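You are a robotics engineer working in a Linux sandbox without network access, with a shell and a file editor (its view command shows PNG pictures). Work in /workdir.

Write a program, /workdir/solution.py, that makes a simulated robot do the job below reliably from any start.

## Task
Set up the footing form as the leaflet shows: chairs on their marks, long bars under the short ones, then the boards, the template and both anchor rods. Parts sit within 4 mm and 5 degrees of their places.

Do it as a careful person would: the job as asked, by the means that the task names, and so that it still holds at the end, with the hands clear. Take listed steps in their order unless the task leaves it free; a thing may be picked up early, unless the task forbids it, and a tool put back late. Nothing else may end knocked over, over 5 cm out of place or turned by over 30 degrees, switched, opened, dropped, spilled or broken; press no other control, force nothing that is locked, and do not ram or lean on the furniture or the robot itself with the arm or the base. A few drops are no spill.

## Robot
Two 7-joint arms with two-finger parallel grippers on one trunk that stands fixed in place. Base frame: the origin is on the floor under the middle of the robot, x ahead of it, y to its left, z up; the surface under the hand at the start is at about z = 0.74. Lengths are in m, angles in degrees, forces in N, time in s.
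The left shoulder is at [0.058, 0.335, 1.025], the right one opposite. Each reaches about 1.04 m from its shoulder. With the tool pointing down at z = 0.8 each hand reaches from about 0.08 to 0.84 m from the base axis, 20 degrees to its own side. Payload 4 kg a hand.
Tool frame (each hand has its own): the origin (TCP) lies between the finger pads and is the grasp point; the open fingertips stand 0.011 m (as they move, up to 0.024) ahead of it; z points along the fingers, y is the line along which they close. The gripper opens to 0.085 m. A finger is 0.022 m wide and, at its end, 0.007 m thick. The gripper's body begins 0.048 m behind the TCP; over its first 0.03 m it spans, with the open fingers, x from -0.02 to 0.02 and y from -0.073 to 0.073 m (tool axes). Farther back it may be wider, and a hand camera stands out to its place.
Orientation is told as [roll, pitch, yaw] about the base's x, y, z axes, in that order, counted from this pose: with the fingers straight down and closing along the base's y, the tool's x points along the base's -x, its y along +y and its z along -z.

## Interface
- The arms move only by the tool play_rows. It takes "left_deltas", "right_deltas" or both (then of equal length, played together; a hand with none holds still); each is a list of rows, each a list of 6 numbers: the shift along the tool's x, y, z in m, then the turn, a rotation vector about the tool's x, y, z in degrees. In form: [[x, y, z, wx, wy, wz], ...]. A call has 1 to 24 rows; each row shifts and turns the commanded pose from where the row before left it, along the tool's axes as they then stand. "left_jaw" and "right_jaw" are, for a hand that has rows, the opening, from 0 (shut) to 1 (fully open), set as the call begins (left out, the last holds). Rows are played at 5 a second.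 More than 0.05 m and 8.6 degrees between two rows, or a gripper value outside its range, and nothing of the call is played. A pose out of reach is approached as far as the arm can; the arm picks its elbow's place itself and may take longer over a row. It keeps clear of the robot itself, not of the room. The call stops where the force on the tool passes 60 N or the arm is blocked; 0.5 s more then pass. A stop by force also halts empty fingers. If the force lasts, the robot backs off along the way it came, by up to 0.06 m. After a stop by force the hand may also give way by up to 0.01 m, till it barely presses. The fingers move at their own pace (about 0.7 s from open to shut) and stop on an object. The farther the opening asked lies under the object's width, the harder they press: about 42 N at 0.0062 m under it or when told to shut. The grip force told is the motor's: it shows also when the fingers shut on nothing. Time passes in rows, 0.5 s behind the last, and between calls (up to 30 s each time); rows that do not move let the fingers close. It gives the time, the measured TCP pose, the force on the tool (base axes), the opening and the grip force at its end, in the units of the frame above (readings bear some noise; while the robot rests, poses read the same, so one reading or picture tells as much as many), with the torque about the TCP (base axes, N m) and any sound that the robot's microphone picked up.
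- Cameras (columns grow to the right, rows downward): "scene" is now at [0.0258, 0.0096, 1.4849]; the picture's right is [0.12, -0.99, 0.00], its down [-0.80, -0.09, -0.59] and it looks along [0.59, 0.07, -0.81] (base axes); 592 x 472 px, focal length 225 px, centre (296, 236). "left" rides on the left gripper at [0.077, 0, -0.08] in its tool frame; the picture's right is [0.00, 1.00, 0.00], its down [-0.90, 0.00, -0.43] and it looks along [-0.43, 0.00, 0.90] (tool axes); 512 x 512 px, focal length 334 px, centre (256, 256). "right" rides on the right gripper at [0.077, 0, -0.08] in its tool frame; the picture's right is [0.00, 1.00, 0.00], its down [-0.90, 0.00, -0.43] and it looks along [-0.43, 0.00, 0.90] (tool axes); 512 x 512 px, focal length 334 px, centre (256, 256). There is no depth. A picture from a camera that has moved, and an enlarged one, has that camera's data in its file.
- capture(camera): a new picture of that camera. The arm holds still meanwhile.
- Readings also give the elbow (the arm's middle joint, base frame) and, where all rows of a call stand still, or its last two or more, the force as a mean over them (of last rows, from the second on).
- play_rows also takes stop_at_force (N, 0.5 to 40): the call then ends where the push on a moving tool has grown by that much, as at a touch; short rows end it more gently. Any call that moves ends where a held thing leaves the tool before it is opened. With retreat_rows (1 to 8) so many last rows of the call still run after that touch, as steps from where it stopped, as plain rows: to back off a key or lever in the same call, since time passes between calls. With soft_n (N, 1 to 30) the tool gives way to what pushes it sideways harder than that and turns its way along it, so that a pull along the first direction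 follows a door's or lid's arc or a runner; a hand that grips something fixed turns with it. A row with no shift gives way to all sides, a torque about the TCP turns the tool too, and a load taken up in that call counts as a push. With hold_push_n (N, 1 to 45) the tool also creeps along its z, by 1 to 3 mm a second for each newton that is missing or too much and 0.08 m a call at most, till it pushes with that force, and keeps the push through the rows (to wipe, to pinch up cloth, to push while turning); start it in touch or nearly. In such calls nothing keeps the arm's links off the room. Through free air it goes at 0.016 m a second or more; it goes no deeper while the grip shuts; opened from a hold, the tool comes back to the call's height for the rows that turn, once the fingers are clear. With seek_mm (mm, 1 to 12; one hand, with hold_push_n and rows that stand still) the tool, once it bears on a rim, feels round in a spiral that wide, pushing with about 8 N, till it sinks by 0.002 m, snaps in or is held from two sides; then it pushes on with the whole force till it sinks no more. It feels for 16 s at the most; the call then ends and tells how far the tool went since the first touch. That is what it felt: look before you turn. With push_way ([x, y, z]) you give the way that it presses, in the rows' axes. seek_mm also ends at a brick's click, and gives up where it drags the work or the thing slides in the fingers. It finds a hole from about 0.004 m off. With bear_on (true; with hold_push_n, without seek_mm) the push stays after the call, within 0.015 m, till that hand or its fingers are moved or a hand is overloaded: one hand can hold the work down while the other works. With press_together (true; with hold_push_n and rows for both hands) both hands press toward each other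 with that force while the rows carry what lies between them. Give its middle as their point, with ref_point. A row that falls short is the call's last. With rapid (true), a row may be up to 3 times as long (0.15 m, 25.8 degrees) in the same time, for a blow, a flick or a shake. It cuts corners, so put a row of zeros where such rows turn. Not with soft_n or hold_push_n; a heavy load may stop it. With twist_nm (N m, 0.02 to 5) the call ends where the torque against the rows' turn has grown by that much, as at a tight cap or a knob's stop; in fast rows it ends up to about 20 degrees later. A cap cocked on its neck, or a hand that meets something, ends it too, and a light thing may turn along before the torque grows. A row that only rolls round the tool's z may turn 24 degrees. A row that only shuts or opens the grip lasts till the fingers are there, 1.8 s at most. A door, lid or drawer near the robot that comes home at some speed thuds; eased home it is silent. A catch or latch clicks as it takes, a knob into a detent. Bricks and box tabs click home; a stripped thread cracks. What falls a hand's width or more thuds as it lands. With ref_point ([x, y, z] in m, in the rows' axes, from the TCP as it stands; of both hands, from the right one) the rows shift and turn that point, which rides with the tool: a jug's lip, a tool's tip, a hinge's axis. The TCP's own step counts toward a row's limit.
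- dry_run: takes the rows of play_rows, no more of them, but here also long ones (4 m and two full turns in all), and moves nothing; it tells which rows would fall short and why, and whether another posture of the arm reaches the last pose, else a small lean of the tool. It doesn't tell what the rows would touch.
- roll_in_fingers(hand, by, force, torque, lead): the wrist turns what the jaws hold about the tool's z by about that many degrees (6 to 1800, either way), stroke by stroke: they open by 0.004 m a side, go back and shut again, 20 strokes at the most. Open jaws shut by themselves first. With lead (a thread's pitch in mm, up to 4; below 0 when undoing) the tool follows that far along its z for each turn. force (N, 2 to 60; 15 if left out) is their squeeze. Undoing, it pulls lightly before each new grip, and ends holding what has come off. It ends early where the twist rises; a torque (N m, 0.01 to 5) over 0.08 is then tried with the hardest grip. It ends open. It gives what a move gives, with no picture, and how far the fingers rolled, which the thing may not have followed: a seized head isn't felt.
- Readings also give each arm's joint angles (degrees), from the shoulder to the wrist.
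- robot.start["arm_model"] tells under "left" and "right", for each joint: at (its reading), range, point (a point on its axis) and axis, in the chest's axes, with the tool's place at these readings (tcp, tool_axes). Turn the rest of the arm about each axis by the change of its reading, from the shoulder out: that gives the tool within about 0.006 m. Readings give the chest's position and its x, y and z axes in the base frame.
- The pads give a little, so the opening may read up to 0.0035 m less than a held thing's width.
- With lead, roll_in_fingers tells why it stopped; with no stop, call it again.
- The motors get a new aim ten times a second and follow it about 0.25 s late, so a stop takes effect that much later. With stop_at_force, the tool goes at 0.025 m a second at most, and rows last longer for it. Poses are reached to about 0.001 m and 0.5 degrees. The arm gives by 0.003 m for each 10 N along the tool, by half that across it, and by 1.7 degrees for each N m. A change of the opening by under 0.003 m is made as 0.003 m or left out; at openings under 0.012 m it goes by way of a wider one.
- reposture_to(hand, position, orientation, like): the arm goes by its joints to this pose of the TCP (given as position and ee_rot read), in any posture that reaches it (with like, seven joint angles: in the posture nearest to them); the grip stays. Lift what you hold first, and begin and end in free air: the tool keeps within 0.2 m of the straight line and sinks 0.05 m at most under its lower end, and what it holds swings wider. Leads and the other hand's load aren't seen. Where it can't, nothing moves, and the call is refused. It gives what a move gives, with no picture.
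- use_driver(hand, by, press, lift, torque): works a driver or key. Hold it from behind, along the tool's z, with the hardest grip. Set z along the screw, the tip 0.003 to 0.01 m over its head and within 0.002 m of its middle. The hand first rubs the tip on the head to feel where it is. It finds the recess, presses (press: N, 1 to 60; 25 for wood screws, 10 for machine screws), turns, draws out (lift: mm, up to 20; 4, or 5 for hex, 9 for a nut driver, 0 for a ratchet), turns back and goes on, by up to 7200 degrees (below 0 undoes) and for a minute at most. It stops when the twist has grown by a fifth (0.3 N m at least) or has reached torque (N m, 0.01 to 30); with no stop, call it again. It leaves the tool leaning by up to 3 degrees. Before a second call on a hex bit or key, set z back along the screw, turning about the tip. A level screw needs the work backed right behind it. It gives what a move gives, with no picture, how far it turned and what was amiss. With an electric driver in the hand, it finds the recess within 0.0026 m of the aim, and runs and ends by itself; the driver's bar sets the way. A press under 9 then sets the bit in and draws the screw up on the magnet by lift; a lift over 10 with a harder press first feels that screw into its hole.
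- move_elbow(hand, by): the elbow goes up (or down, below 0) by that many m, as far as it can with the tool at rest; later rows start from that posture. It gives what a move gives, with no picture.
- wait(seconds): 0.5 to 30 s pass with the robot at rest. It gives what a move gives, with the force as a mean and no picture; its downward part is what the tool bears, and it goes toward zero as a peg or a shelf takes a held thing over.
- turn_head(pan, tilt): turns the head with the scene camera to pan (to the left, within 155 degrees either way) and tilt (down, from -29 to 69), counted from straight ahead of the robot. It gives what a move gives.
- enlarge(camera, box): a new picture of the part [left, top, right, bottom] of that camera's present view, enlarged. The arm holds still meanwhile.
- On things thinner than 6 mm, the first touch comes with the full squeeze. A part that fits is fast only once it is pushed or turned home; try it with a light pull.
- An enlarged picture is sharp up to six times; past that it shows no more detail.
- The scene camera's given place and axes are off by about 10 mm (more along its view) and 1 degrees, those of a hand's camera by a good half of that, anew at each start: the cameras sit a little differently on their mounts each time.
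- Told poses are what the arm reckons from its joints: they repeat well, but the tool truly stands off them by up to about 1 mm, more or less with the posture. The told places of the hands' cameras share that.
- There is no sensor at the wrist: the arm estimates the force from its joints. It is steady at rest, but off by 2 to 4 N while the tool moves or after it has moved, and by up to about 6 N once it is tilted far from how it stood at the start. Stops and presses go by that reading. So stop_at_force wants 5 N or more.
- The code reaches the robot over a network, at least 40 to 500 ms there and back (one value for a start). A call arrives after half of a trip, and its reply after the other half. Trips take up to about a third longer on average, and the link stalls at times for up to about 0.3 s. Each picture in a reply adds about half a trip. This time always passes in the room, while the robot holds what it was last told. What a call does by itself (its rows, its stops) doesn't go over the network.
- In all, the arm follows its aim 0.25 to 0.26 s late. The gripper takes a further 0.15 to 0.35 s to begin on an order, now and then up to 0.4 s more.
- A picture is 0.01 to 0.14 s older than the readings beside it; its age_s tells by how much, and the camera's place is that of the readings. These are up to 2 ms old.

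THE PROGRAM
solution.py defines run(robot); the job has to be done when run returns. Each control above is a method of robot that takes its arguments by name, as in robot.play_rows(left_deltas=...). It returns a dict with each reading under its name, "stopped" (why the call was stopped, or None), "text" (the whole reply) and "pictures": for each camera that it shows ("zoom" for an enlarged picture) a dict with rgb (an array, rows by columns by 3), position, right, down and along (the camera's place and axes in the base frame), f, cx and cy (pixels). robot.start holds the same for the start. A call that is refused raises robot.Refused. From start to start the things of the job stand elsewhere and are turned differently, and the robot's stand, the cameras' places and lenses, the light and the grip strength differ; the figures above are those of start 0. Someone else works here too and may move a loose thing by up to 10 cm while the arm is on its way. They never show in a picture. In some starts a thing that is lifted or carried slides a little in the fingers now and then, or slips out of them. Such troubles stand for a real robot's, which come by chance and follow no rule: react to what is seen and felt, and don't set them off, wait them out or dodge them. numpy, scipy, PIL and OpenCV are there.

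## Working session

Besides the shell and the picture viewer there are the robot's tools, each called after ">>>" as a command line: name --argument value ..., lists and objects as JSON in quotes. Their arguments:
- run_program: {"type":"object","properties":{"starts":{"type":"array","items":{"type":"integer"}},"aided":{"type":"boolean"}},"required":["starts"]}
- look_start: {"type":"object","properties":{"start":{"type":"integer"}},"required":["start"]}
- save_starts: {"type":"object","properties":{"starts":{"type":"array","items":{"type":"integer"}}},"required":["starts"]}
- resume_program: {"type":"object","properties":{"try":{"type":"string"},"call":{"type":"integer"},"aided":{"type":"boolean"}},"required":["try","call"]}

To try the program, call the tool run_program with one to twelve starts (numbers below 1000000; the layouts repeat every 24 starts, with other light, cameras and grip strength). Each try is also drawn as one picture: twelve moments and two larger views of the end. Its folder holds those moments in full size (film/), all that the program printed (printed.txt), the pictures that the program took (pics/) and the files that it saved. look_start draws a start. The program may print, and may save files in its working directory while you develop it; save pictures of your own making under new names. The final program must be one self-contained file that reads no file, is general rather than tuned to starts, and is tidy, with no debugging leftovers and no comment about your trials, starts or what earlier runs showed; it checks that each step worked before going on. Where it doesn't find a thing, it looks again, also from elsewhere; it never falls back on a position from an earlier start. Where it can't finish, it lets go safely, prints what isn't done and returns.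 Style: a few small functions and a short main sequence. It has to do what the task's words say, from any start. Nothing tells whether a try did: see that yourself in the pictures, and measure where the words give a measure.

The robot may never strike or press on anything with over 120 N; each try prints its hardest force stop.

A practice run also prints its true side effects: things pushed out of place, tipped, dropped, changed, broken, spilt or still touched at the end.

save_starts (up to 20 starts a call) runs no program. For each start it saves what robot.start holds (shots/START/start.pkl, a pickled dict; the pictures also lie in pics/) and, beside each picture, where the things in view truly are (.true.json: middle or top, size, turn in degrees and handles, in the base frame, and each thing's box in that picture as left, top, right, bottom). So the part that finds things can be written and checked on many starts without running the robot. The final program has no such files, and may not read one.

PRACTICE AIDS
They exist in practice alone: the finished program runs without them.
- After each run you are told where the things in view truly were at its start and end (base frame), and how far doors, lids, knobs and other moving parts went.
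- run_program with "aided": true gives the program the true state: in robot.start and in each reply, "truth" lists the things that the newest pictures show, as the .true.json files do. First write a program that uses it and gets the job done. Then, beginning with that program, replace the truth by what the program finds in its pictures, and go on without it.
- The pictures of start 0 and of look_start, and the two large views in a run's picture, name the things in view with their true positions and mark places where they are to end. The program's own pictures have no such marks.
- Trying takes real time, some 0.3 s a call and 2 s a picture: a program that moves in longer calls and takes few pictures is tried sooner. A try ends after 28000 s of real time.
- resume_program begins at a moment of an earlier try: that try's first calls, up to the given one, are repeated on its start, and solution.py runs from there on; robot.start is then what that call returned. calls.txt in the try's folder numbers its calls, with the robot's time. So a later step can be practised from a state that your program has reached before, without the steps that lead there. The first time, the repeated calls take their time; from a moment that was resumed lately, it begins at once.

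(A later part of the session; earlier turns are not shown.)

```bash
cd /workdir; cat src/f_plan.py
```

```text
# ---------------------------------------------------------------- planning grips

Grip = namedtuple("Grip", "tool width cost run_in", defaults=[0])
Stance = namedtuple("Stance", "cost part tool opening")
Plan = namedtuple("Plan", "cost arm grip pick place")
PAD = np.array([(x, 0, z) for x in np.linspace(-0.011, 0.011, 12) for z in np.linspace(-0.037, 0, 20)])


def pad_at(pitch, heading, width):
    """A tool pose that leans toward its camera's side, and points all over its pad."""
    tool = tool_pose((0, 0, 0), heading, pitch * DEG * np.array([np.cos(heading), np.sin(heading)]))
    return tool, apply(tool, PAD + (0, 0, fingertip_reach(width)))


def pinch(x, top, depth, pitch, width, cost=0.0, heading=0.0):
    """A grip across the part about x, with the pads that deep under the height top."""
    tool, pad = pad_at(pitch, heading, width)
    lowest = pad[:, 2].min()
    shift = (x - pad[pad[:, 2] <= lowest + depth, 0].mean(), 0, top - depth - lowest)
    return Grip(frame(shift) @ tool, width, cost + ((pitch - 15) / 35) ** 2)


def stub_grip(pitch):
    """A rod by the thread over its nut, with the fingers leaning toward the tip."""
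    tool, pad = pad_at(pitch, np.pi, BAR)
    corner = pad[pad[:, 0].argmin()]
    shift = (NUT_TOP + 0.0025 - corner[0], 0, max(-corner[2], -0.0155 - pad[:, 2].min()))
    return Grip(frame(shift) @ tool, BAR, ((pitch - 50) / 12) ** 2)


def washer_grip(pitch, side):
    """A lying rod by the top of its washer, where there is no room or reach to close across it."""
    tool = tool_pose((0.0015, 0, 0.0118 + fingertip_reach(0.003)), side * np.pi / 2)
    return Grip(frame(turn=(side * pitch * DEG, 0, 0)) @ tool, 0.003, 8)


def side_grips(kind):
    """For a part that has fallen over.

    A flat board is too wide for the jaws, so one finger goes into a notch; it has to run in along its own length.
    """
    past_notch = (NOTCH + TAB) / 2
    xs, zs, top, width, depths = {
        "chair": ([0], (0.035, 0.043, 0.027), POSTS / 2, POSTS, (0.024, 0.018, 0.011)),
        "short board": (both(WALL_Y + past_notch), [HIGH - NOTCH_DEPTH / 2], THICK / 2, TAB, (0.016, 0.012)),
        "long board": (both(WALL_X + past_notch), [NOTCH_DEPTH / 2], THICK / 2, TAB, (0.016, 0.012)),
    }[kind]
    ways = [pinch(z, top, depth, pitch, width, (depths[0] - depth + abs(z - zs[0]) / 2) / 0.002, heading)
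            for z, depth, pitch, heading in product(zs, depths, (-60, -52, -45, -35, 0, 20, 35, 45, 52, 60), (0, np.pi))]
    onto_side, run_in = np.full(3, -120 * DEG / 3 ** 0.5), 0 if kind == "chair" else 0.04
    return [grip._replace(tool=frame((x, 0, 0), onto_side) @ grip.tool, run_in=run_in) for grip, x in product(ways, xs)]


@lru_cache(None)
def grips(kind, fallen):
    """The ways to hold a part, as tool poses in its frame."""
    pitches = (-15, 0, 15, 25, 35, 45, 55, 65)
    if kind == "chair":
        ways = [pinch(0, 0.05, 0.03, pitch, POSTS) for pitch in (-45, -30, *pitches)]
    elif kind == "rod":
        ways = [stub_grip(pitch) for pitch in (42, 48, 54, 60)]
        ways += [pinch(x, 0, depth, pitch, BAR, cost + abs(x) / 0.02, heading) for x, (depth, cost), pitch, heading
                 in product((-0.02, -0.032, -0.045), ((0.008, 1), (0.0046, 2)), pitches[:-2], (0, np.pi))]
        ways += [washer_grip(pitch, side) for pitch, side in product((0, 20, 40), (-1, 1))]
    elif kind in ROUND:
        ways = [pinch(x, 0, depth, pitch, BAR, cost + (x / 0.02) ** 2) for x, (depth, cost), pitch
                in product((0, *both(0.015), *both(0.035), *both(0.055), *both(0.072)), ((0.009, 0), (0.0046, 1)), pitches)]
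    elif kind == "template":
        ways = [pinch(x, THICK, 0.016, pitch, 0.038, (x / 0.03) ** 2)
                for x, pitch in product((0, -0.03, 0.03, -0.06, 0.06), pitches)]
    else:
        ways = [pinch(x, HIGH, depth, pitch, THICK, cost + (x / 0.03) ** 2) for x, (depth, cost), pitch
                in product((0, -0.025, 0.025, -0.05, 0.05), ((0.028, 0), (0.019, 1)), pitches)]
    part = Thing(kind, np.eye(4))
    return [grip for grip in ways + (side_grips(kind) if fallen and kind in FALLEN else [])
            if part.distance(apply(grip.tool, hand_points(round(grip.width + 0.004, 3))[0]), 0.01).min() > 0.0012]


def likenesses(kind, pose):
    """The poses in which the part looks the same."""
    turns = {"chair": 4, "rod": 1}.get(kind, 2)
    return [pose @ flat(0, 0, 0, 2 * np.pi * turn / turns) for turn in range(turns)]


def ways_to_take(kind, pose):
    """Poses, each with a cost, in which the hand may take the part to be."""
    if kind not in ROUND:
        rolls = [(0, 0)]
    elif pose[2, 0] > 0.7:
        rolls = [(roll, 0) for roll in range(0, 360, 12)]
    else:
        rolls = [(roll, (roll / 12) ** 2) for roll in (0, -10, 10, -20, 20, -30, 30)]
    return [(same @ frame(turn=(roll * DEG, 0, 0)), cost) for same in likenesses(kind, pose) for roll, cost in rolls]


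def ways_to_pick(part):
    """A slim part that lies may also be taken askew, so that the closing fingers swing it round."""
    ways, middle = ways_to_take(part.kind, part.pose), frame(part.middle)
    lying = part.pose[2, 0] < 0.7 if part.kind in ROUND else part.kind == "chair" and part.fallen
    skews = [sign * skew for skew in (7, 15, 22, 30, 37, 45, 60) for sign in (-1, 1) if lying]
    return ways + [(middle @ flat(0, 0, 0, skew * DEG) @ inv(middle) @ pose, cost + 6 + abs(skew) / 3)
                   for pose, cost in ways if cost < 1 for skew in skews]


def leanings(kind, pose):
    """The pose, then ever more leaning ones with their costs: a short board on its edge, a long one in the notches."""
    most, cost = {"short board": (10, 2), "long board": (4, 4)}.get(kind, (0, 0))
    ways = [(pose, 0)]
    for tilt, sign in product(np.arange(0.5, most + 0.1, 0.5), (-1, 1)):
        pivot = frame((0, -sign * THICK / 2, 0) if kind == "short board" else (0, 0, NOTCH_DEPTH))
        ways.append((pose @ pivot @ frame(turn=(sign * tilt * DEG, 0, 0)) @ inv(pivot), 4 + cost * tilt))
    return ways


def ways_to_place(kind, pose):
    """A board at the end of the arm's reach may be set down leaning, from where it rocks upright."""
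    return [(leaning, cost + more) for same, cost in ways_to_take(kind, pose) for leaning, more in leanings(kind, same)]


def backed_off(tool, grip):
    """From where the hand runs in to the grip; over that, it goes straight up and down."""
    return tool @ frame((0, 0, -grip.run_in))


def stance(grip, part, pose, others):
    """The cost of the tightness around the hand at a part, and the best opening for it."""
    tool, best = pose @ grip.tool, (np.inf, 0)
    axis = 0 if part.kind in ROUND else 2
    skewed = abs(pose[:3, axis] @ part.pose[:3, axis]) < 0.995
    if skewed and (grip.width < BAR or clearance(apply(pose, part.shape.skin), 0, others, 0.004) < 0.003):
        return best
    for margin in (0.012, 0.018, 0.026, 0.034) if skewed else (0.004, 0.006, 0.009):
        opening = round(min(grip.width + 2 * margin, FULL_OPEN), 3)
        points, margins = hand_points(round(grip.width, 3), opening)
        if (points @ tool[2, :3] - margins).min() + tool[2, 3] < TABLE + 0.0012:
            break
        room = 0.007
        for passed in (tool, raised(backed_off(tool, grip), 0.012), raised(backed_off(tool, grip), 0.028)):
            room = clearance(apply(passed, points), margins, others, room) if room > 0.0012 else room
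        if room < 0.0012:
            break
        points, margins = hand_points(opening)
        room = clearance(apply(tool, points), margins, [part], room)
        if room > 0.0012:
            best = min(best, (((0.007 - room) / 0.002) ** 2, opening))
    return best


def strains(arm, grip, ways):
    tools = np.array([pose for pose, _ in ways]) @ grip.tool
    return np.maximum(arm.strain(tools), arm.strain(raised(tools, 0.03))) + [cost for _, cost in ways]


def best_stance(grip, ways, costs, others, part_at):
    best = Stance(np.inf, None, None, 0)
    for i in np.argsort(costs)[:24]:
        if costs[i] < best.cost:
            pose = ways[i][0]
            tightness, opening = stance(grip, part_at(pose), pose, others)
            if costs[i] + tightness < best.cost:
                best = Stance(costs[i] + tightness, pose, pose @ grip.tool, opening)
    return best


def plans(cell, arms, part, goals, others, wanted):
    """The best few ways to move the part to a goal among the other things; grips that have failed cost more."""
    picks, options, found = ways_to_pick(part), [], []
    for arm, grip in product(arms, grips(part.kind, part.fallen)):
        own = grip.cost + 3 * cell.failed[arm, id(grip)]
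        costs = strains(arm, grip, picks), strains(arm, grip, goals)
        options.append((own + costs[0].min() + costs[1].min(), own, arm, grip, costs))
    for least, own, arm, grip, costs in sorted(options, key=lambda option: option[0]):
        if least > 60 or len(found) >= wanted and least > found[wanted - 1].cost:
            break
        pick = best_stance(grip, picks, costs[0], others, lambda pose: part)
        place = best_stance(grip, goals, costs[1], others, part.moved) if pick.cost < np.inf else pick
        if place.cost < np.inf:
            found.append(Plan(own + pick.cost + place.cost, arm, grip, pick, place))
            found.sort(key=lambda plan: plan.cost)
    return found[:wanted]


def cost_of(cell, part, goals, others):
    return min((plan.cost for plan in plans(cell, cell.arms, part, goals, others, 1)), default=np.inf)


def onward_holds(cell, part, rest, goals, others):
    """The best ways to hold the part at rest that suit the goals: cost, arm, grip and the part's likeness."""
    holds = []
    for arm, grip in product(cell.arms, grips(part.kind, part.moved(rest).fallen)):
        likes = [same for same in likenesses(part.kind, rest) if (same @ grip.tool)[2, 2] < -0.5
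                 and stance(grip, part.moved(raised(same, TABLE)), raised(same, TABLE), [])[0] < np.inf]
        if likes:
            cost = grip.cost + best_stance(grip, goals, strains(arm, grip, goals), others, part.moved).cost
            holds += [(cost, arm, grip, same) for same in likes if cost < np.inf]
    return sorted(holds, key=lambda hold: hold[0])[:32]


def spare_places(cell, part, rest, goals, others):
    """Poses of the part at rest on free bench, each with the cost of taking it from there to the goals."""
    holds, places = onward_holds(cell, part, rest, goals, others), []
    spots = list(product(np.arange(0.46, 0.82, 0.04), np.arange(-0.62, 0.7, 0.04)))
    circle = 360 // len(likenesses(part.kind, rest)) if rest[2, 2] > 0.7 else 360
    for yaw in np.arange(0, circle * bool(holds), 22.5) * DEG:
        level = np.array([flat(x, y, TABLE, yaw) for x, y in spots])
        points = np.array([apply(pose @ rest, part.shape.core) for pose in level])
        room = np.min([thing.distance(points.reshape(-1, 3), 0.06).reshape(len(spots), -1).min(1)
                       for thing in others], 0)
        costs = np.array([cost + arm.strain(level @ same @ grip.tool) for cost, arm, grip, same in holds])
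        costs += np.where((room > 0.02) & cell.on_bench(points).all(1), (0.06 - room) / 0.006, np.inf)
        detours = norm(level[:, :3, 3] - part.at, axis=1) / 0.3
        for i in np.argsort(costs.min(0) + detours)[:6]:
            _, _, grip, same = holds[costs[:, i].argmin()]
            cost = costs[:, i].min() + stance(grip, part.moved(level[i] @ same), level[i] @ same, others)[0]
            if cost < np.inf:
                places += [(pose, cost + more) for pose, more in ways_to_take(part.kind, level[i] @ rest)]
                break
    return places
```

```bash
cd /workdir; cat src/g_work.py
```

```text
# ---------------------------------------------------------------- moving a part

FIRM_IN_HAND = (0.0007, 0.0005, 0.0007, 0.005, 0.005, 0.005)
SLID_IN_HAND = (0.006, 0.001, 0.006, 0.015, 0.1, 0.015)
SLIDES = [frame((x, 0, z), (0, turn, 0)) for x, z, turn
          in sorted(product((0, -0.012, 0.012), (0, 0.01), (0, -0.2, 0.2)), key=np.count_nonzero)]
SHIFTS = [np.eye(4)] + [frame(shift * way) for shift in (0.01, -0.01, 0.022, -0.022) for way in np.eye(3)[:2]]
SQUEEZE = {"chair": 0.004}
PECKS = ((0, 0), (0, 0), (0.002, 0), (-0.002, 0), (0, 0.002), (0, -0.002))


def nearest_likeness(part, pose):
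    return max(likenesses(part.kind, pose), key=lambda same: same[:3, 0] @ part.pose[:3, 0])


def misfit(part, pose):
    """How far the part's middle is from where the pose would have it, and by what angle it is turned."""
    same = part.moved(nearest_likeness(part, pose))
    axes = (part.pose[:3, 0], same.pose[:3, 0])
    angle = np.arcsin(min(norm(np.cross(*axes)), 1)) if part.kind in ROUND else gap(part.pose, same.pose)[1]
    return norm(part.middle - same.middle), angle


def apart(a, b):
    return b.distance(apply(a.pose, a.shape.core)).min()


def choose_plan(cell, part, goals, arms):
    """The best plan that the arm says it can follow."""
    for plan in plans(cell, arms, part, goals, cell.things(but=part), 5):
        tools = [plan.arm.drawn_in(raised(stance.tool, lift))
                 for stance in (plan.pick, plan.place) for lift in (0.1, 0, 0.1)]
        cell.make_way(plan.arm)
        if plan.arm.can_follow(tools):
            return plan
        cell.failed[plan.arm, id(plan.grip)] += 1
    raise Setback(f"there is no way to move the {part.kind}")


def hover(cell, arm, tool, least, floor=TABLE):
    """The pose over the tool's, by the least height or more, in which the hand is well clear."""
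    poses = [arm.drawn_in(raised(tool, height)) for height in np.arange(least, 0.25, 0.01)]
    return next((pose for pose in poses if cell.room(arm, pose, floor) > 0.022), poses[-1])


def recheck(thing, fit, needed):
    """Takes on a good fit. A thing that is needed has to show; the others must not be clearly gone."""
    if fit.confirmed:
        thing.adopt(fit)
    elif needed or fit.refuted:
        raise Setback(f"the {thing.kind} is not where it should be")


def look_closely(cell, arm, target, needed=True):
    """Measures the loose things at and around the target from where the hand is."""
    views, held = [cell.hand_view(arm)], [arm.carried] if arm.load else []
    for thing in cell.things():
        others = cell.things(but=thing) + held
        if thing is target:
            fit = settle(thing, views, others, cell.base) if thing in cell.placed() else best_near(thing, views, others)
            recheck(thing, fit, needed)
            thing.pose = fit.pose if needed else thing.pose
        elif (thing in cell.loose() or thing.kind in HOLDERS) and apart(target, thing) < 0.12:
            recheck(thing, settle(thing, views, others), False)


def check_grip(arm):
    if not arm.holding:
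        raise Setback(f"the fingers do not hold the {arm.load.kind}")


@contextmanager
def on_trial(cell, plan):
    """Counts the plan's grip as one that has failed, unless all goes well."""
    cell.failed[plan.arm, id(plan.grip)] += 1
    yield
    cell.failed[plan.arm, id(plan.grip)] -= 1


def approach(cell, part, goals):
    """Looks at the part from over all things and from close by; gives the plan that fits what was seen."""
    for arm in cell.arms:
        if arm.wound:
            cell.park(arm)
    plan = choose_plan(cell, part, goals, cell.arms)
    for height, floor, needed in ((0.06, SKYLINE - 0.015, True), (0.03, TABLE, False)):
        with on_trial(cell, plan):
            cell.travel(plan.arm, hover(cell, plan.arm, backed_off(plan.pick.tool, plan.grip), height, floor))
            look_closely(cell, plan.arm, part, needed)
        plan = choose_plan(cell, part, goals, [plan.arm])
    return plan


def pick_up(cell, part, plan):
    arm, tool = plan.arm, plan.pick.tool
    arm.set_jaws(plan.pick.opening)
    entry = backed_off(tool, plan.grip)
    over = hover(cell, arm, entry, 0.03)
    cell.travel(arm, over)
    if not arm.move(entry, tool, step=0.005, stop_at_force=8) and gap(arm.pose, tool)[0] > 0.003:
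        arm.move(backed_off(arm.pose, plan.grip), over, step=0.015)
        raise Setback(f"the fingers met something on the way to the {part.kind}")
    arm.set_jaws(plan.grip.width - SQUEEZE.get(part.kind, 0.008))
    cell.forget(part)
    arm.load = part.moved(inv(arm.pose) @ plan.pick.part)
    arm.grasp, arm.plan = arm.load.pose, plan
    if not arm.holding:
        let_go(cell, arm, plan.pick.opening)
        raise Setback(f"the fingers did not close on the {part.kind}")
    lifted = hover(cell, arm, arm.pose, 0.03)
    if not (arm.move(raised(arm.pose, 0.012), step=0.004) and arm.move(lifted, step=0.02)):
        raise Setback(f"the {part.kind} did not come up")


def views_of(cell, arm, part):
    around = part.middle + 0.08 * np.vstack([np.eye(3), -np.eye(3)])
    return [cell.hand_view(arm), cell.scene_view(np.vstack([part.corners, around]))]


def remeasure(part, views, others, anchors, pivot, tight, wide, jumps):
    """The part fitted close to where it is thought to be, unless a place further off fits clearly better."""
    best = near = refine(part, views, others, tight, anchors, pivot, (0.003, 0.0015))
    for jump in jumps:
        if best.share > (0.8 if jump is jumps[0] else 0.7):
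            break
        guess = part.moved(pivot @ jump @ inv(pivot) @ part.pose)
        fit = refine(guess, views, others, wide, anchors, pivot, (0.008, 0.004, 0.0015))
        if fit.share > max(best.share, near.share + 0.1):
            best = fit
    return best


def track(cell, arm):
    """Measures where the part in the fingers is among the things around it."""
    check_grip(arm)
    part = arm.load.moved(arm.pose @ arm.grasp)
    anchors = [thing for thing in [cell.base, *cell.placed()] if apart(part, thing) < 0.12]
    views, pivot = views_of(cell, arm, part), arm.pose @ frame((0, 0, 0.015))
    fit = remeasure(part, views, cell.things(), anchors, pivot, FIRM_IN_HAND, SLID_IN_HAND, SLIDES)
    if fit.share < 0.5:
        raise Setback(f"the {part.kind} does not show in the fingers")
    arm.load.pose = inv(arm.pose) @ fit.pose
    if part.stray(fit) > 0.003:
        arm.grasp = arm.load.pose


def holding_pose(arm, pose):
    """The tool's pose that brings the load to that pose. A round load need not roll; a board leans if it has to."""
    if arm.load.kind in ROUND:
        turn = inv(pose) @ arm.carried.pose
        pose = pose @ frame(turn=(np.arctan2(turn[2, 1] - turn[1, 2], turn[1, 1] + turn[2, 2]), 0, 0))
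    tools = np.array([leaning for leaning, _ in leanings(arm.load.kind, pose)]) @ inv(arm.load.pose)
    return tools[np.maximum(norm(arm.span(tools), axis=1), REACH).argmin()]


def tool_for(arm, pose):
    return arm.drawn_in(holding_pose(arm, pose))


def free_height(cell, kind, pose):
    """How far over its goal a part is clear of everything, also when it is a little off."""
    skin = apply(pose, SHAPES[kind].skin)
    return next(height for height in np.arange(0.01, 0.3, 0.002)
                if all(clearance(skin + (x, y, height), 0, cell.things(), 0.005) > 0.004
                       for x, y in product(both(0.004), repeat=2)))


def line_up(cell, arm, pose):
    """Brings the load to the pose by looking and correcting, till a look changes little."""
    for _ in range(4):
        before = arm.carried
        track(cell, arm)
        change = before.stray(arm.carried)
        if not arm.move(tool_for(arm, pose), step=0.01):
            raise Setback("the hand was stopped while lining up")
        if change < 0.002:
            return


def height_over(arm, goal):
    """How far the higher end of the load is over the goal."""
    ends = np.outer(arm.load.shape.bounds[:, 0], (1, 0, 0))
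    return (apply(arm.carried.pose, ends) - apply(goal, ends))[:, 2].max()


def sink(arm, goal, height, force=8):
    """Lowers the load to that height over the goal, or till it bears with that force."""
    now = height_over(arm, goal)
    heights = np.linspace(now, height, int(np.ceil(abs(now - height) / 0.012)) + 1)
    arm.move(*[tool_for(arm, raised(goal, h)) for h in heights], step=0.003, stop_at_force=force)
    check_grip(arm)


def slide_home(cell, arm, goal):
    """Starts a long board in the notches and loosens the fingers; tells whether it slid down out of them.

    Held fast, it would catch at one end and turn in the fingers unfelt.
    """
    sink(arm, goal, NOTCH_DEPTH - 0.006)
    arm.set_jaws(THICK + 0.004)
    cell.robot.wait(seconds=1)
    arm.set_jaws(THICK - 0.008)
    if arm.holding:
        track(cell, arm)
    return not arm.holding


def lower(cell, arm, goal, entry):
    """Lowers the load to its goal; tells whether it came to bear there and not before.

    A short board keeps off its cleat on the way. A load that has slid in the fingers goes on till it is felt to bear.
    """
    kind = arm.load.kind
    if kind == "long board":
        return slide_home(cell, arm, goal)
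    if kind == "short board":
        sink(arm, frame(0.002 * unit(np.r_[cell.base.at[:2] - goal[:2, 3], 0])) @ goal, 0.005)
    slid, leeway = arm.load.stray(arm.load.moved(inv(arm.plan.grip.tool))), 0.018 if kind == "chair" else 0.005
    sink(arm, goal, -slid if slid > 0.007 else -0.0015)
    if 0.003 < height_over(arm, goal) < max(entry - 0.004, leeway):
        sink(arm, goal, -0.0015, 15)
    return height_over(arm, goal) < leeway


def insert(cell, plan, slot):
    """Carries the load to the slot and lets go of it once it sits; if it catches, tries a little beside."""
    arm, planned = plan.arm, Thing(slot.kind, plan.place.part)
    goal = nearest_likeness(planned, slot.goal())
    height = free_height(cell, slot.kind, goal)
    cell.travel(arm, hover(cell, arm, planned.pose @ inv(arm.load.pose), height + 0.01))
    for peck in PECKS:
        beside = frame(apply(flat(0, 0, 0, heading_and_lean(arm.pose)[0]), (*peck, 0)))
        goal = beside @ nearest_likeness(planned, slot.goal())
        line_up(cell, arm, raised(goal, height))
        if norm(arm.span(holding_pose(arm, goal))) > REACH + 0.003:
            raise Setback(f"the {slot.kind} sits so in the fingers that its place is out of reach")
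        if lower(cell, arm, goal, height - 0.005):
            return let_go(cell, arm, plan.place.opening)
        level = tool_for(arm, raised(goal, arm.carried.at[2] - goal[2, 3]))
        arm.move(level, tool_for(arm, raised(goal, height)), step=0.005)
        check_seats(cell, slot.supports, views_of(cell, arm, arm.carried), [arm.carried], SHIFTS[:1])
    raise Setback(f"the {slot.kind} does not go down")


def lay_down(cell, arm, place):
    """Carries the load to a free place and lets go of it once it bears."""
    tool, expected = place.part @ inv(arm.load.pose), arm.load.moved(place.part)
    cell.travel(arm, hover(cell, arm, tool, 0.03))
    look_closely(cell, arm, expected)
    arm.move(raised(tool, -0.0005), step=0.004, stop_at_force=7)
    part = let_go(cell, arm, place.opening)
    part.pose = expected.pose if place is arm.plan.pick else lying_flat(expected).pose
    return part


def let_go(cell, arm, opening):
    """Opens the fingers and lifts them clear; gives the part as it was left."""
    part, arm.load = arm.carried, None
    arm.set_jaws(opening)
    cell.parts.append(part)
    entry = backed_off(arm.pose, arm.plan.grip)
    arm.move(entry, hover(cell, arm, entry, 0.05), step=0.01 if arm.plan.grip.run_in else 0.015)
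    arm.set_jaws(FULL_OPEN)
    return part


def check_seats(cell, slots, views, held=(), jumps=()):
    """Measures the parts that have been placed in these slots."""
    for slot in [slot for slot in slots if slot.part]:
        others, pivot = [*cell.things(but=slot.part), *held], frame(slot.part.middle)
        recheck(slot.part, remeasure(slot.part, views, others, [cell.base], pivot, SEATED, UNSEATED, jumps), False)
        if not slot.holds(slot.part):
            raise Setback(f"the {slot.kind} seems to have been pushed from its place")


def inspect(cell, arm, part, expected):
    """Measures a part that has just been set down, and checks the form around it."""
    cell.go_look(arm, part.middle, 0.26)
    part.pose = expected
    views, others = views_of(cell, arm, part), cell.things(but=part)
    cell.check_base(views)
    recheck(part, remeasure(part, views, others, [cell.base], frame(part.middle), SEATED, UNSEATED, SHIFTS), True)
    check_seats(cell, cell.slots, views)


# ---------------------------------------------------------------- the form

class Slot:
    """A place in the form, with the slots that it rests on and the part that fills it."""

    def __init__(self, kind, pose, tolerance, supports=()):
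        self.kind, self.pose, self.tolerance, self.supports = kind, pose, tolerance, supports
        self.part, self.visits, self.tries = None, 0, 0

    def holds(self, part, distance=0.004, angle=5 * DEG):
        return part.kind == self.kind and all(np.less(misfit(part, self.pose), (distance, angle)))

    def goal(self):
        """The pose, moved part of the way along with the parts that it rests on."""
        if not self.supports:
            return self.pose
        back = inv(self.pose)
        along = np.array([apply(back, support.pose[:3, 3])[0] for support in self.supports])
        shifts = []
        for x, support in zip(along, self.supports):
            moved = support.part.pose @ inv(nearest_likeness(support.part, support.pose))
            shifts.append(apply(back @ moved @ self.pose, (x, 0, 0)) - (x, 0, 0))
        yaw = (shifts[1][1] - shifts[0][1]) / (along[1] - along[0]) if len(shifts) > 1 else 0
        shift = self.pose[:3, :3] @ (np.mean(shifts, 0) * (not self.kind.endswith("bar"), 1, 1))
        return frame((*0.75 * shift[:2], 0)) @ self.pose @ flat(0, 0, 0, 0.75 * yaw)


def form_slots(base):
    """The places of all parts in the leaflet's order; of like parts the farthest comes first."""
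    def slots(kind, tolerance, poses, under=()):
        made = [Slot(kind, base @ pose, tolerance) for pose in poses]
        for slot in made:
            slot.supports = [other for other in under if crosses(slot, other)]
        return sorted(made, key=lambda slot: -slot.pose[0, 3])

    def crosses(*pair):
        a, b = (Thing(slot.kind, inv(base) @ slot.pose).corners[:, :2] for slot in pair)
        return (a.min(0) < b.max(0)).all() and (b.min(0) < a.max(0)).all()

    across, upright = np.pi / 2, (0, -np.pi / 2, 0)
    chairs = slots("chair", 0.0022, [flat(x, y, 0) for x in both(MARK_X) for y in both(MARK_Y)])
    long_bars = slots("long bar", 0.0028, [flat(0, y, SEAT + BAR / 2) for y in both(MARK_Y)], chairs)
    short_bars = slots("short bar", 0.0028, [flat(x, 0, SEAT + 1.5 * BAR, across) for x in both(MARK_X)], chairs)
    short_boards = slots("short board", 0.002, [flat(x, 0, 0, across) for x in both(WALL_X)])
    long_boards = slots("long board", 0.0035, [flat(0, y, 0) for y in both(WALL_Y)], short_boards)
    template = slots("template", 0.003, [flat(0, 0, HIGH)], short_boards)
    rods = slots("rod", 0.0035, [frame((x, 0, HIGH + THICK), upright) for x in both(ROD_HOLE)], template)
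    return chairs + long_bars + short_bars + short_boards + long_boards + template + rods


def goals_of(cell, kind):
    return [way for slot in cell.slots if slot.kind == kind for way in ways_to_place(kind, slot.pose)]


def move_part(cell, part, goals, put):
    """Takes the part and puts it down that way."""
    plan = approach(cell, part, goals)
    with on_trial(cell, plan):
        pick_up(cell, part, plan)
        return plan.arm, put(plan)


def covering(cell, part):
    """The parts that lie over the part, the highest first. A standing rod passes through the template."""
    if part.kind == "rod" and part.pose[2, 0] > 0.7:
        return []
    way = np.vstack([apply(raised(part.pose, height), part.shape.core) for height in np.arange(0.004, 0.13, 0.004)])
    over = [other for other in cell.parts if other is not part and other.distance(way, 0.001).min() < 0]
    return sorted(over, key=lambda other: -other.middle[2])


def astray(cell, part):
    """Whether a loose part has fallen over or lies on the casting board."""
    return part.fallen or cell.base.spans(apply(part.pose, part.shape.core)).any()


def set_aside(cell, part, later=(), waiting=()):
    """Sets the part where it is easy to take, or else first a part that keeps the hand from it.

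    One that has fallen over is stood up, or else laid where that can be done.
    """
    waiting = (*waiting, part)
    for other in covering(cell, part):
        if other not in waiting:
            return set_aside(cell, other, later, waiting)
    stages = [goals_of(cell, part.kind)]
    for rest in rests(part):
        stages.append(stages[-1] and spare_places(cell, part, rest, stages[-1], [*cell.things(but=part), *later]))
    neighbours = sorted((other for other in cell.parts if other not in waiting and apart(part, other) < 0.12),
                        key=lambda other: apart(part, other) + 0.03 * (other in cell.placed()))
    for count, places in product(range(len(neighbours) + 1), filter(None, stages[1:])):
        others = [other for other in cell.things(but=part) if other not in neighbours[:count]]
        if cost_of(cell, part, places, others) < np.inf:
            if count:
                return set_aside(cell, neighbours[count - 1], later, waiting)
            return move_part(cell, part, places, lambda plan: lay_down(cell, plan.arm, plan.place))
    raise Setback(f"there is no way to move the {part.kind}")


def in_the_way(cell, slot, part):
    """What has to be moved before the part goes into the slot, and the things to come that it has to keep clear of."""
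    kinds = [other.kind for other in cell.slots]
    for other in cell.loose():
        if other is not part and astray(cell, other):
            return other, []
    for other in cell.slots[::-1]:
        if other.part and kinds.index(other.kind) > kinds.index(slot.kind):
            return other.part, []
    if slot.kind == "short board" and slot.visits <= 4:
        walls = [Thing(other.kind, other.pose) for other in cell.slots if other.kind != "rod" and not other.part]
        for rod in cell.loose():
            if rod.kind == "rod" and cost_of(cell, rod, goals_of(cell, "rod"), cell.things(but=rod) + walls) > 14:
                return rod, walls
    return None


def choose_part(cell, slot, goals):
    """The part that lies at the slot already, or astray, or else is easiest to bring; and the cost of that."""
    parts = [part for part in cell.loose() if part.kind == slot.kind]
    if not parts:
        raise Setback(f"no {slot.kind} is to be seen")
    near = [part for part in parts if apart(part, Thing(slot.kind, slot.pose)) < 0.01]
    costs = {part: np.inf if part.fallen or covering(cell, part) else cost_of(cell, part, goals, cell.things(but=part))
             for part in near or [part for part in parts if astray(cell, part)] or parts}
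    return min(costs.items(), key=lambda choice: choice[1])


def fill(cell, slot):
    """Puts a part in the slot and checks that it sits there, or makes way for that."""
    slot.visits += 1
    if slot.visits % 12 == 0:
        raise Setback(f"the {slot.kind} does not come to sit")
    goal = slot.goal()
    goals = ways_to_place(slot.kind, goal)
    part, cost = choose_part(cell, slot, goals)
    hindrance = in_the_way(cell, slot, part)
    if hindrance or cost == np.inf:
        set_aside(cell, *hindrance or [part])
        return
    arm, part = move_part(cell, part, goals, lambda plan: insert(cell, plan, slot))
    inspect(cell, arm, part, goal)
    if slot.holds(part, min(slot.tolerance + 0.0005 * slot.tries, 0.0037), 4 * DEG):
        slot.part = part
    slot.tries += 1


# ---------------------------------------------------------------- the job

MOST_SETBACKS = 20


def put_away(cell, arm):
    """Sets the load down in a free place, or where it came from, or else straight down."""
    part, grip, others = arm.carried, arm.plan.grip, cell.things()
    places = spare_places(cell, part, PATTERNS[part.kind].rest, goals_of(cell, part.kind), others)
    spare = [best_stance(grip, places, strains(arm, grip, places), others, part.moved)] if places else []
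    for place in [*spare, arm.plan.pick]:
        with suppress(Setback):
            if place.cost < np.inf and arm.squeezing:
                return lay_down(cell, arm, place)
    if arm.squeezing:
        arm.move(arm.drawn_in(raised(arm.pose, TABLE - arm.carried.corners[:, 2].min())), step=0.005, stop_at_force=7)
        let_go(cell, arm, arm.opening + 0.012)


def empty_hand(cell, arm):
    if arm.load and arm.squeezing:
        put_away(cell, arm)
    if arm.load:
        arm.load = None
        arm.set_jaws(arm.plan.pick.opening)
    cell.park(arm)
    arm.set_jaws(FULL_OPEN)


def look_round(cell):
    """Finds out how things stand."""
    if not cell.base:
        cell.calibrate()
        cell.slots = form_slots(cell.base.pose)
    views = cell.overview()
    try:
        cell.check_base(views)
    except Setback:
        cell.base = None
        raise
    cell.take_stock(views)
    if cell.setbacks < 2 and any(map(cell.missing, PARTS)):
        raise Setback("not all parts are to be seen")


def build(cell):
    while not all(slot.part for slot in cell.slots):
        fill(cell, next(slot for slot in cell.slots if not slot.part))


def clear_hands(cell):
    for arm in sorted(cell.arms, key=lambda arm: arm.load is None):
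        try:
            empty_hand(cell, arm)
        except (Setback, cell.robot.Refused) as setback:
            print(f"The {arm.name} hand is not parked:", setback)


def report(cell):
    done = Counter(part.kind for part in cell.placed())
    undone = [f"{count - done[kind]} x {kind}" for kind, count in PARTS.items() if done[kind] < count]
    print("Not in place: " + ", ".join(undone) if undone else "The form is set up.")


def run(robot):
    cell = Cell(robot)
    while len(cell.placed()) < sum(PARTS.values()) and cell.setbacks < MOST_SETBACKS:
        try:
            look_round(cell)
            build(cell)
        except (Setback, robot.Refused) as setback:
            print("Looking again:", setback)
            cell.setbacks += 1
        clear_hands(cell)
    report(cell)
```

```bash
cd /workdir; cp -r src src_v7; cat dev/ed.py; cat dev/tail.py; cat dev/common.py | head -60; cat dev/load.py; cat dev/stock.py; cat dev/ev.sh
```

```text
def edit(p,*pairs):
    p='/workdir/'+p; s=open(p).read()
    for a,b in pairs:
        if isinstance(a,tuple): a=s[s.index(a[0]):s.index(a[1],s.index(a[0])) if a[1] else None]
        assert s.count(a)==1,(p,a,s.count(a))
        s=s.replace(a,b)
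    open(p,'w').write(s)

# ---- dev instrumentation
import pickle, time, traceback
LOG=open('log.txt','w'); TRUTH={}; CELL=[]; NPIC=[0]; PICS=True; NCALL=[0]
import resource,builtins
def print(*a,**k):
    if k or not str(a[0]).startswith('Looking'): builtins.print(*a,**k)
    else: log(*a)
def log(*a):
    print(f"[{CELL[0].reply.get('time',0):.0f}s c{NCALL[0]}]" if CELL else '',*a,file=LOG,flush=True)
def save(tag,views,things,others=()):
    if not PICS: return
    ims=[cv2.resize(im,(int(im.shape[1]*640/im.shape[0]),640),interpolation=cv2.INTER_AREA) for im in (overlay(v,things,2,others) for v in views)]
    NPIC[0]+=1; cv2.imwrite(f'o{NPIC[0]:03d}_{tag}.jpg',np.hstack(ims))
def hook(owner,name,after=None,before=None):
    f=owner[name] if isinstance(owner,dict) else getattr(owner,name)
    def g(*a,**k):
        if before: before(*a,**k)
        try: r=f(*a,**k)
        except Setback as e:
            if not getattr(e,'told',0):
                log('SETBACK in',name,e,[terr(x) for x in FITS[:1]+FITS[-1:]],f'#{NPIC[0]+1}'); e.told=1
                if LAST and FITS: save('setback',LAST,FITS[:1])
            raise
        if after: after(r,*a,**k)
        return r
    if isinstance(owner,dict): owner[name]=g
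    else: setattr(owner,name,g)
G=globals(); LAST=[]; FITS=[]
def terr(t): return err(t,TRUTH['now']) if TRUTH.get('now') else f'{t.kind} {np.round(t.middle,4)} s{t.share:.2f}/{t.count}'
hook(G,'refine',lambda r,thing,views,*a,**k:(LAST.__setitem__(slice(None),views),FITS.append(r)))
REM=[]; pk=lambda L:[(t.kind,t.pose) for t in L]
def packed(views):
    d=[pack(v) for v in views]
    for x in d: x['rgb']=cv2.imencode('.png',x['rgb'])[1]
    return d
def after_rem(r,part,views,others,anchors,pivot,*a):
    REM.append(r)
    if len(REM)==1 and PICS: pickle.dump((packed(views),pk([part]),pk(others),pk(anchors),pivot,TRUTH.get('now')),open(f'm{NPIC[0]+1:03d}.pkl','wb'))
hook(G,'remeasure',after_rem)
def clear(*a): FITS.clear(); REM.clear()
hook(G,'choose_plan',lambda r,c,part,goals,arms:len(arms)==1 and log(' plan',part.kind,part.at.round(3),show_plan(r)))
RE=[]; TG=[0]; hook(G,'recheck',None,lambda t,f,n:RE.insert(0 if t is TG[0] else len(RE),f))
hook(G,'look_closely',lambda r,c,arm,part,n=1:RE and (save('look',LAST,c.loose(),c.things()),log('  look',terr(RE[0]),' '.join(f'{f.share*100:.0f}/{f.count}' for f in RE[1:]),f'#{NPIC[0]}')),lambda c,arm,t,*a:(clear(),RE.clear(),TG.__setitem__(0,t)))
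def after_track(r,c,arm):
    r=REM[0]; d=arm.load.pose@inv(HELD[0]); save('track',LAST,[r,c.base,*c.placed()],c.things())
    log('  track',terr(r),'fits',len(FITS),'inhand',np.round((d@frame((0,0,.015)))[:3,3]*1000-(0,0,15),1),np.round(turn_of(d)/DEG,1),'open',arm.read('opening'),f'#{NPIC[0]}')
hook(G,'track',after_track,clear)
hook(G,'inspect',lambda r,c,arm,part,exp:(save('inspect',LAST,[part,c.base,*c.placed()],c.things()),log('  inspect',terr(REM[0]),'off',np.round((inv(exp)@part.pose)[:3,3]*1000,1),np.round(turn_of(inv(exp)@part.pose)/DEG,1),'others',' '.join(f'{f.share*100:.0f}' for f in REM[1:]),f'#{NPIC[0]}')),clear)
def dump(c):
    idx=lambda t:next((i for i,p in enumerate(c.parts) if p is t),None)
    pickle.dump(dict(start=START,head=c.head,tint=c.tint,wide=packed([c.wide])[0],fix=pk(c.fixtures),parts=pk(c.parts),slots=[idx(s.part) for s in c.slots],bench=c.bench,setbacks=c.setbacks,
        arms=[(a.offset,a.camera,a.tint,a.aim) for a in c.arms],reply={k:v for k,v in c.reply.items() if k!='pictures'}),open(f's{NCALL[0]}.pkl','wb'))
hook(Cell,'check_base',lambda r,c,v:FITS and FITS[-1].share<.8 and log('   base',terr(FITS[-1])))
hook(G,'fill',lambda r,c,slot:slot.part or log('not filled',slot.kind),lambda c,slot:(dump(c),log('FILL',slot.kind,slot.pose[:3,3].round(3))))
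hook(G,'set_aside',None,lambda c,part,*a:log('ASIDE',part.kind))
hook(G,'let_go',None,lambda c,arm,o:log('  let go at',np.round((arm.pose@arm.load.pose)[:3,3],4),'F',arm.read('force')))
hook(G,'lower',lambda r,c,arm,goal,f:r or log('  NOT DOWN',np.round((arm.pose-tool_for(arm,goal))[:3,3]*1000,1),arm.read('force')))
hook(G,'sink',lambda r,arm,goal,h,f=8:log(f'   sink to {h*1000:.0f}: at {height_over(arm,goal)*1000:.1f} off',np.round((arm.carried.middle-arm.load.moved(goal).middle)[:2]*1000,1),f'ang {misfit(arm.carried,goal)[1]/DEG:.1f}',arm.read('force'),'stop'*bool(arm.cell.reply['stopped'])))
HELD=[0]
hook(G,'put_away',None,lambda c,arm:log('PUT AWAY',arm.load.kind))
for n in ('insert','lay_down','approach','build','look_round','empty_hand'): hook(G,n)
hook(G,'pick_up',lambda r,c,part,plan:HELD.__setitem__(0,plan.arm.load.pose))
def after_play(r,arm,rows,aim,**k):
    rep=arm.cell.reply
    if not r and not (k.get('stop_at_force') and 'as much as was asked' in str(rep['stopped']) and arm.load): log('   play failed',arm.name,str(rep['stopped'])[:90],np.round(gap(aim,arm.told()),4),arm.read('joint angles'),arm.read('force'))
    snd=[l[:150] for l in rep['text'].split('\n') if 'sound' in l or 'thud' in l or 'heard' in l]
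    if snd: log('   SOUND',snd)
hook(Arm,'play',after_play)
hook(Arm,'can_follow',lambda r,arm,goals:r or log('   dry run refuses',arm.name))
hook(Cell,'__init__',lambda r,c,robot:CELL.append(c))
def before_stock(c,views):
    T=list(TRUTH.get('all',{}).values())
    pickle.dump((packed(views),T,START,c.base.pose,pk(c.fixtures),pk(c.parts),c.setbacks),open(f'data{c.setbacks}.pkl','wb'))
OLD=[]
def after_stock(r,c,views):
    T=list(TRUTH.get('all',{}).values())
    log('stock',len(c.parts),len(c.fixtures),'placed',len(c.placed()),[k for k in PARTS if c.missing(k)],*[f'| NEW {err(t,T)} at {t.middle.round(3)} up {t.pose[2,:3].round(2)}' for t in c.parts if c.setbacks and not any(t is o for o in OLD)])
hook(Cell,'take_stock',after_stock,lambda c,v:(OLD.__setitem__(slice(None),c.parts),before_stock(c,v)))
hook(Cell,'overview',None,lambda c:TRUTH.pop('all',0))
_run=run
def resume(robot,path):
    global START
    d=pickle.load(open(path,'rb')); START=d['start']; real=robot
    class R:
        start=START
        def __getattr__(s,n): return getattr(real,n)
    mk=lambda L:[Thing(k,p) for k,p in L]
    init=Cell.__init__
    def new(c,robot):
        init(c,robot); c.reply=d['reply']; c.head,c.tint,c.bench,c.setbacks=d['head'],d['tint'],d['bench'],d['setbacks']
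        w=d['wide']; w['rgb']=cv2.imdecode(w['rgb'],1); c.wide=View(w,w['pose']); c.fixtures,c.parts=mk(d['fix']),mk(d['parts']); c.base=c.fixtures[0]
        c.slots=form_slots(c.base.pose)
        for s,i in zip(c.slots,d['slots']): s.part=None if i is None else c.parts[i]
        for a,x in zip(c.arms,d['arms']): a.offset,a.camera,a.tint,a.aim=x
    Cell.__init__=new
    saved=G['look_round']
    def once(c): G['look_round']=saved
    G['look_round']=once
    NCALL[0]=int(path.split('/s')[-1][:-4])
    return R()
def run(robot):
    global START
    START={k:v for k,v in robot.start.items() if k!='pictures'}
    def seen(r,**k):
        NCALL[0]+=1
        if 'pictures' in r and r['pictures'] and r.get('truth'):
            TRUTH['now']=TRUTH.get('last',[])+r['truth']; TRUTH['last']=r['truth']
            for t in r['truth']: TRUTH.setdefault('all',{})[(t['name'],round(t['centre'][0],2),round(t['centre'][1],2))]=t
    for n in ('capture','enlarge','play_rows','dry_run','reposture_to','turn_head'): hook(robot,n,seen)
    if RESUME: robot=resume(robot,RESUME)
    t0=time.time()
    try: _run(robot)
    except Exception as e:
        log(traceback.format_exc()); print('EXC',repr(e))
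    c=CELL[0]
    if TRUTH.get('now') and c.base:
        T=robot.capture(camera='scene').get('truth'); b=[x for x in T if x['name']=='casting board'][0]; E=[]
        for s in form_slots(flat(*b['centre'][:2],TABLE+PLATE,yaw_of(c.base.pose))):
            m=Thing(s.kind,s.pose).middle; d=min([x['centre']-m for x in T if NAMES.get(x['name'])==s.kind] or [m],key=norm)
            if norm(d)<0.06: E.append((round(norm(d)*1000,1),s.kind))
        E=[(float(a),b) for a,b in sorted(E)[::-1]]; log('FINAL',len(E),E[:3]); print(len(E),E[:1])
    m=f'filled {sum(bool(s.part) for s in c.slots)} setbacks {c.setbacks} real {time.time()-t0:.0f}s cpu {time.process_time():.0f}s mem {resource.getrusage(0).ru_maxrss//1000}'; print(m); log(m)
RESUME=None

NAMES={'bar chair':'chair','long rebar':'long bar','short rebar':'short bar','short form board':'short board','long form board':'long board','anchor template':'template','anchor rod':'rod','footing leaflet':'leaflet'}
def err(t,T):
    c=t.middle; m=[x for x in T if NAMES.get(x['name'],x['name'])==t.kind]
    if not m: return f'{t.kind} {np.round(c,3)} y{yaw_of(t.pose)/DEG:.0f} s{t.share:.2f}'
    x=min(m,key=lambda x:norm(c-x['centre'])); per=90 if t.kind=='chair' else 180
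    dy=(yaw_of(t.pose)/DEG-x['yaw']-(90 if t.kind=='rod' else 0)+per/2)%per-per/2
    return f"{t.kind} {np.round((c-x['centre'])*1000,1)} dy{dy:.1f} s{t.share:.2f}/{t.count}"
def overlay(v,things,s=2,others=()):
    im=cv2.resize(v.rgb[...,::-1].astype(np.uint8),None,fx=s,fy=s,interpolation=cv2.INTER_CUBIC)
    for t in things:
        sm=t.shape.samples(apply(inv(t.pose),v.eye))
        if not len(sm): continue
        P=apply(t.pose,sm[:,:3]); P=P[v.sees(P,[*things,*others])]
        for p in v.project(P): cv2.circle(im,tuple((((p+.5)*s-.5)*16).astype(int)),6*min(s,5),(0,255,0),-1,cv2.LINE_AA,4)
    return im
def pack(v): return dict(rgb=v.rgb.astype(np.uint8),f=v.focal,cx=v.centre[0]+.5,cy=v.centre[1]+.5,pose=v.pose,tint=v.tint,blockers=[(b.kind,b.pose,b.shape.boxes,b.shape.cylinders) for b in v.blockers])
def show_plan(p):
    def st(s):
        h,l=heading_and_lean(s.tool); return f"c{s.cost:.1f} lean{norm(l)/DEG:.0f} tw{p.arm.twist(s.tool)/DEG:.0f} L{norm(p.arm.span(s.tool)):.3f} o{s.opening*1000:.0f}"
    return f"{p.arm.name[0]} {p.cost:.1f} g{np.round(p.grip.tool[[0,2],3]*1000)} [{st(p.pick)}] [{st(p.place)}]"
import pickle,sys,glob,time
sys.path.insert(0,'/workdir/dev')
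from mont import mont
for f in sorted(glob.glob('/workdir/src/*.py')): exec(compile(open(f).read(),f,'exec'))
exec(open('/workdir/dev/common.py').read())
def unpack(d):
    bl=[]
    if d['rgb'].ndim<3: d['rgb']=cv2.imdecode(d['rgb'],1)
    for k,p,b,cy in d['blockers']:
        sh=Shape(); sh.boxes=b; sh.cylinders=[x[:3] for x in cy]; bl.append(Thing(k,p,sh))
    return View(d,d['pose'],bl,d['tint'])
def load(path):
    import os
    if os.path.isdir(path): path+='/data.pkl' if os.path.exists(path+'/data.pkl') else '/data0.pkl'
    V,T,S,B,*more=pickle.load(open(path,'rb'))
    c=Cell(type('R',(),{'start':S})()); c.base=Thing('casting board',B); c.slots=form_slots(B)
    if more:
        c.fixtures,c.parts=[[Thing(k,p) for k,p in L] for L in more[:2]]; c.setbacks=more[2]; c.fixtures[:1]=[c.base]
        for slot in c.slots: slot.part=next((p for p in c.parts if slot.holds(p)),None)
    return c,[unpack(d) for d in V],T
def loadm(path):
    d,part,others,anchors,pivot,T=pickle.load(open(path,'rb'))
    mk=lambda L:[Thing(k,p) for k,p in L]
    return [unpack(x) for x in d],mk(part)[0],mk(others),mk(anchors),pivot,T
def stock(n):
    S,F,P,B=pickle.load(open(f'/workdir/stock/{n}.pkl','rb')); c=Cell(type('R',(),{'start':S})())
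    c.fixtures,c.parts=[[Thing(k,p) for k,p in L] for L in (F,P)]; c.base=c.fixtures[0]; c.slots=form_slots(c.base.pose); c.bench=B
    return c
Cell.close_views=lambda c,t:[]
# caches the stock of each survey
exec(open('dev/load.py').read())
import os
os.makedirs('stock',exist_ok=True)
for path in sys.argv[1:]:
    c,vs,T=load(path); t0=time.time(); c.take_stock(vs); print(path,f'{time.time()-t0:.0f}s',f'min share {min(t.share for t in c.parts):.2f}',np.round(c.bench,3))
    for t in c.parts:
        e=min([norm(t.middle[:2]-x['centre'][:2]) for x in T if NAMES.get(x['name'])==t.kind] or [0])
        if e>0.004 or t.share<0.7: print('  ?',err(t,T))
    if len(c.parts)<15 or len(c.fixtures)<4: print('  MISSING',[k for k in PARTS if c.missing(k)],[f.kind for f in c.fixtures]); continue
    pk=lambda L:[(t.kind,t.pose) for t in L]
    pickle.dump((c.robot.start,pk(c.fixtures),pk(c.parts),c.bench),open(f"stock/{int(path.split('start')[1].split('/')[0])%24}.pkl",'wb'))
#!/bin/bash
# ev.sh run starts... : the troubles of each try
r=$1; shift
for s in "$@"; do echo "== $s"; grep -E "INJECT|SETBACK|left the tool|stock|ASIDE|PUT AWAY|EXC|Error" /workdir/runs/${r}_start$s/log.txt | sed -E "s/ \['.*\] #/ #/; s/play failed (left|right) stopped in (row [0-9]+).*/SLIP \1 \2/; s/^\[[0-9]+s /[/; s/SETBACK in [a-z_]+ /! /; s/  +/ /g" | grep -v "did not get there\|did not come up" | cut -c1-${W:-200} | head -${N:-40}; done
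```

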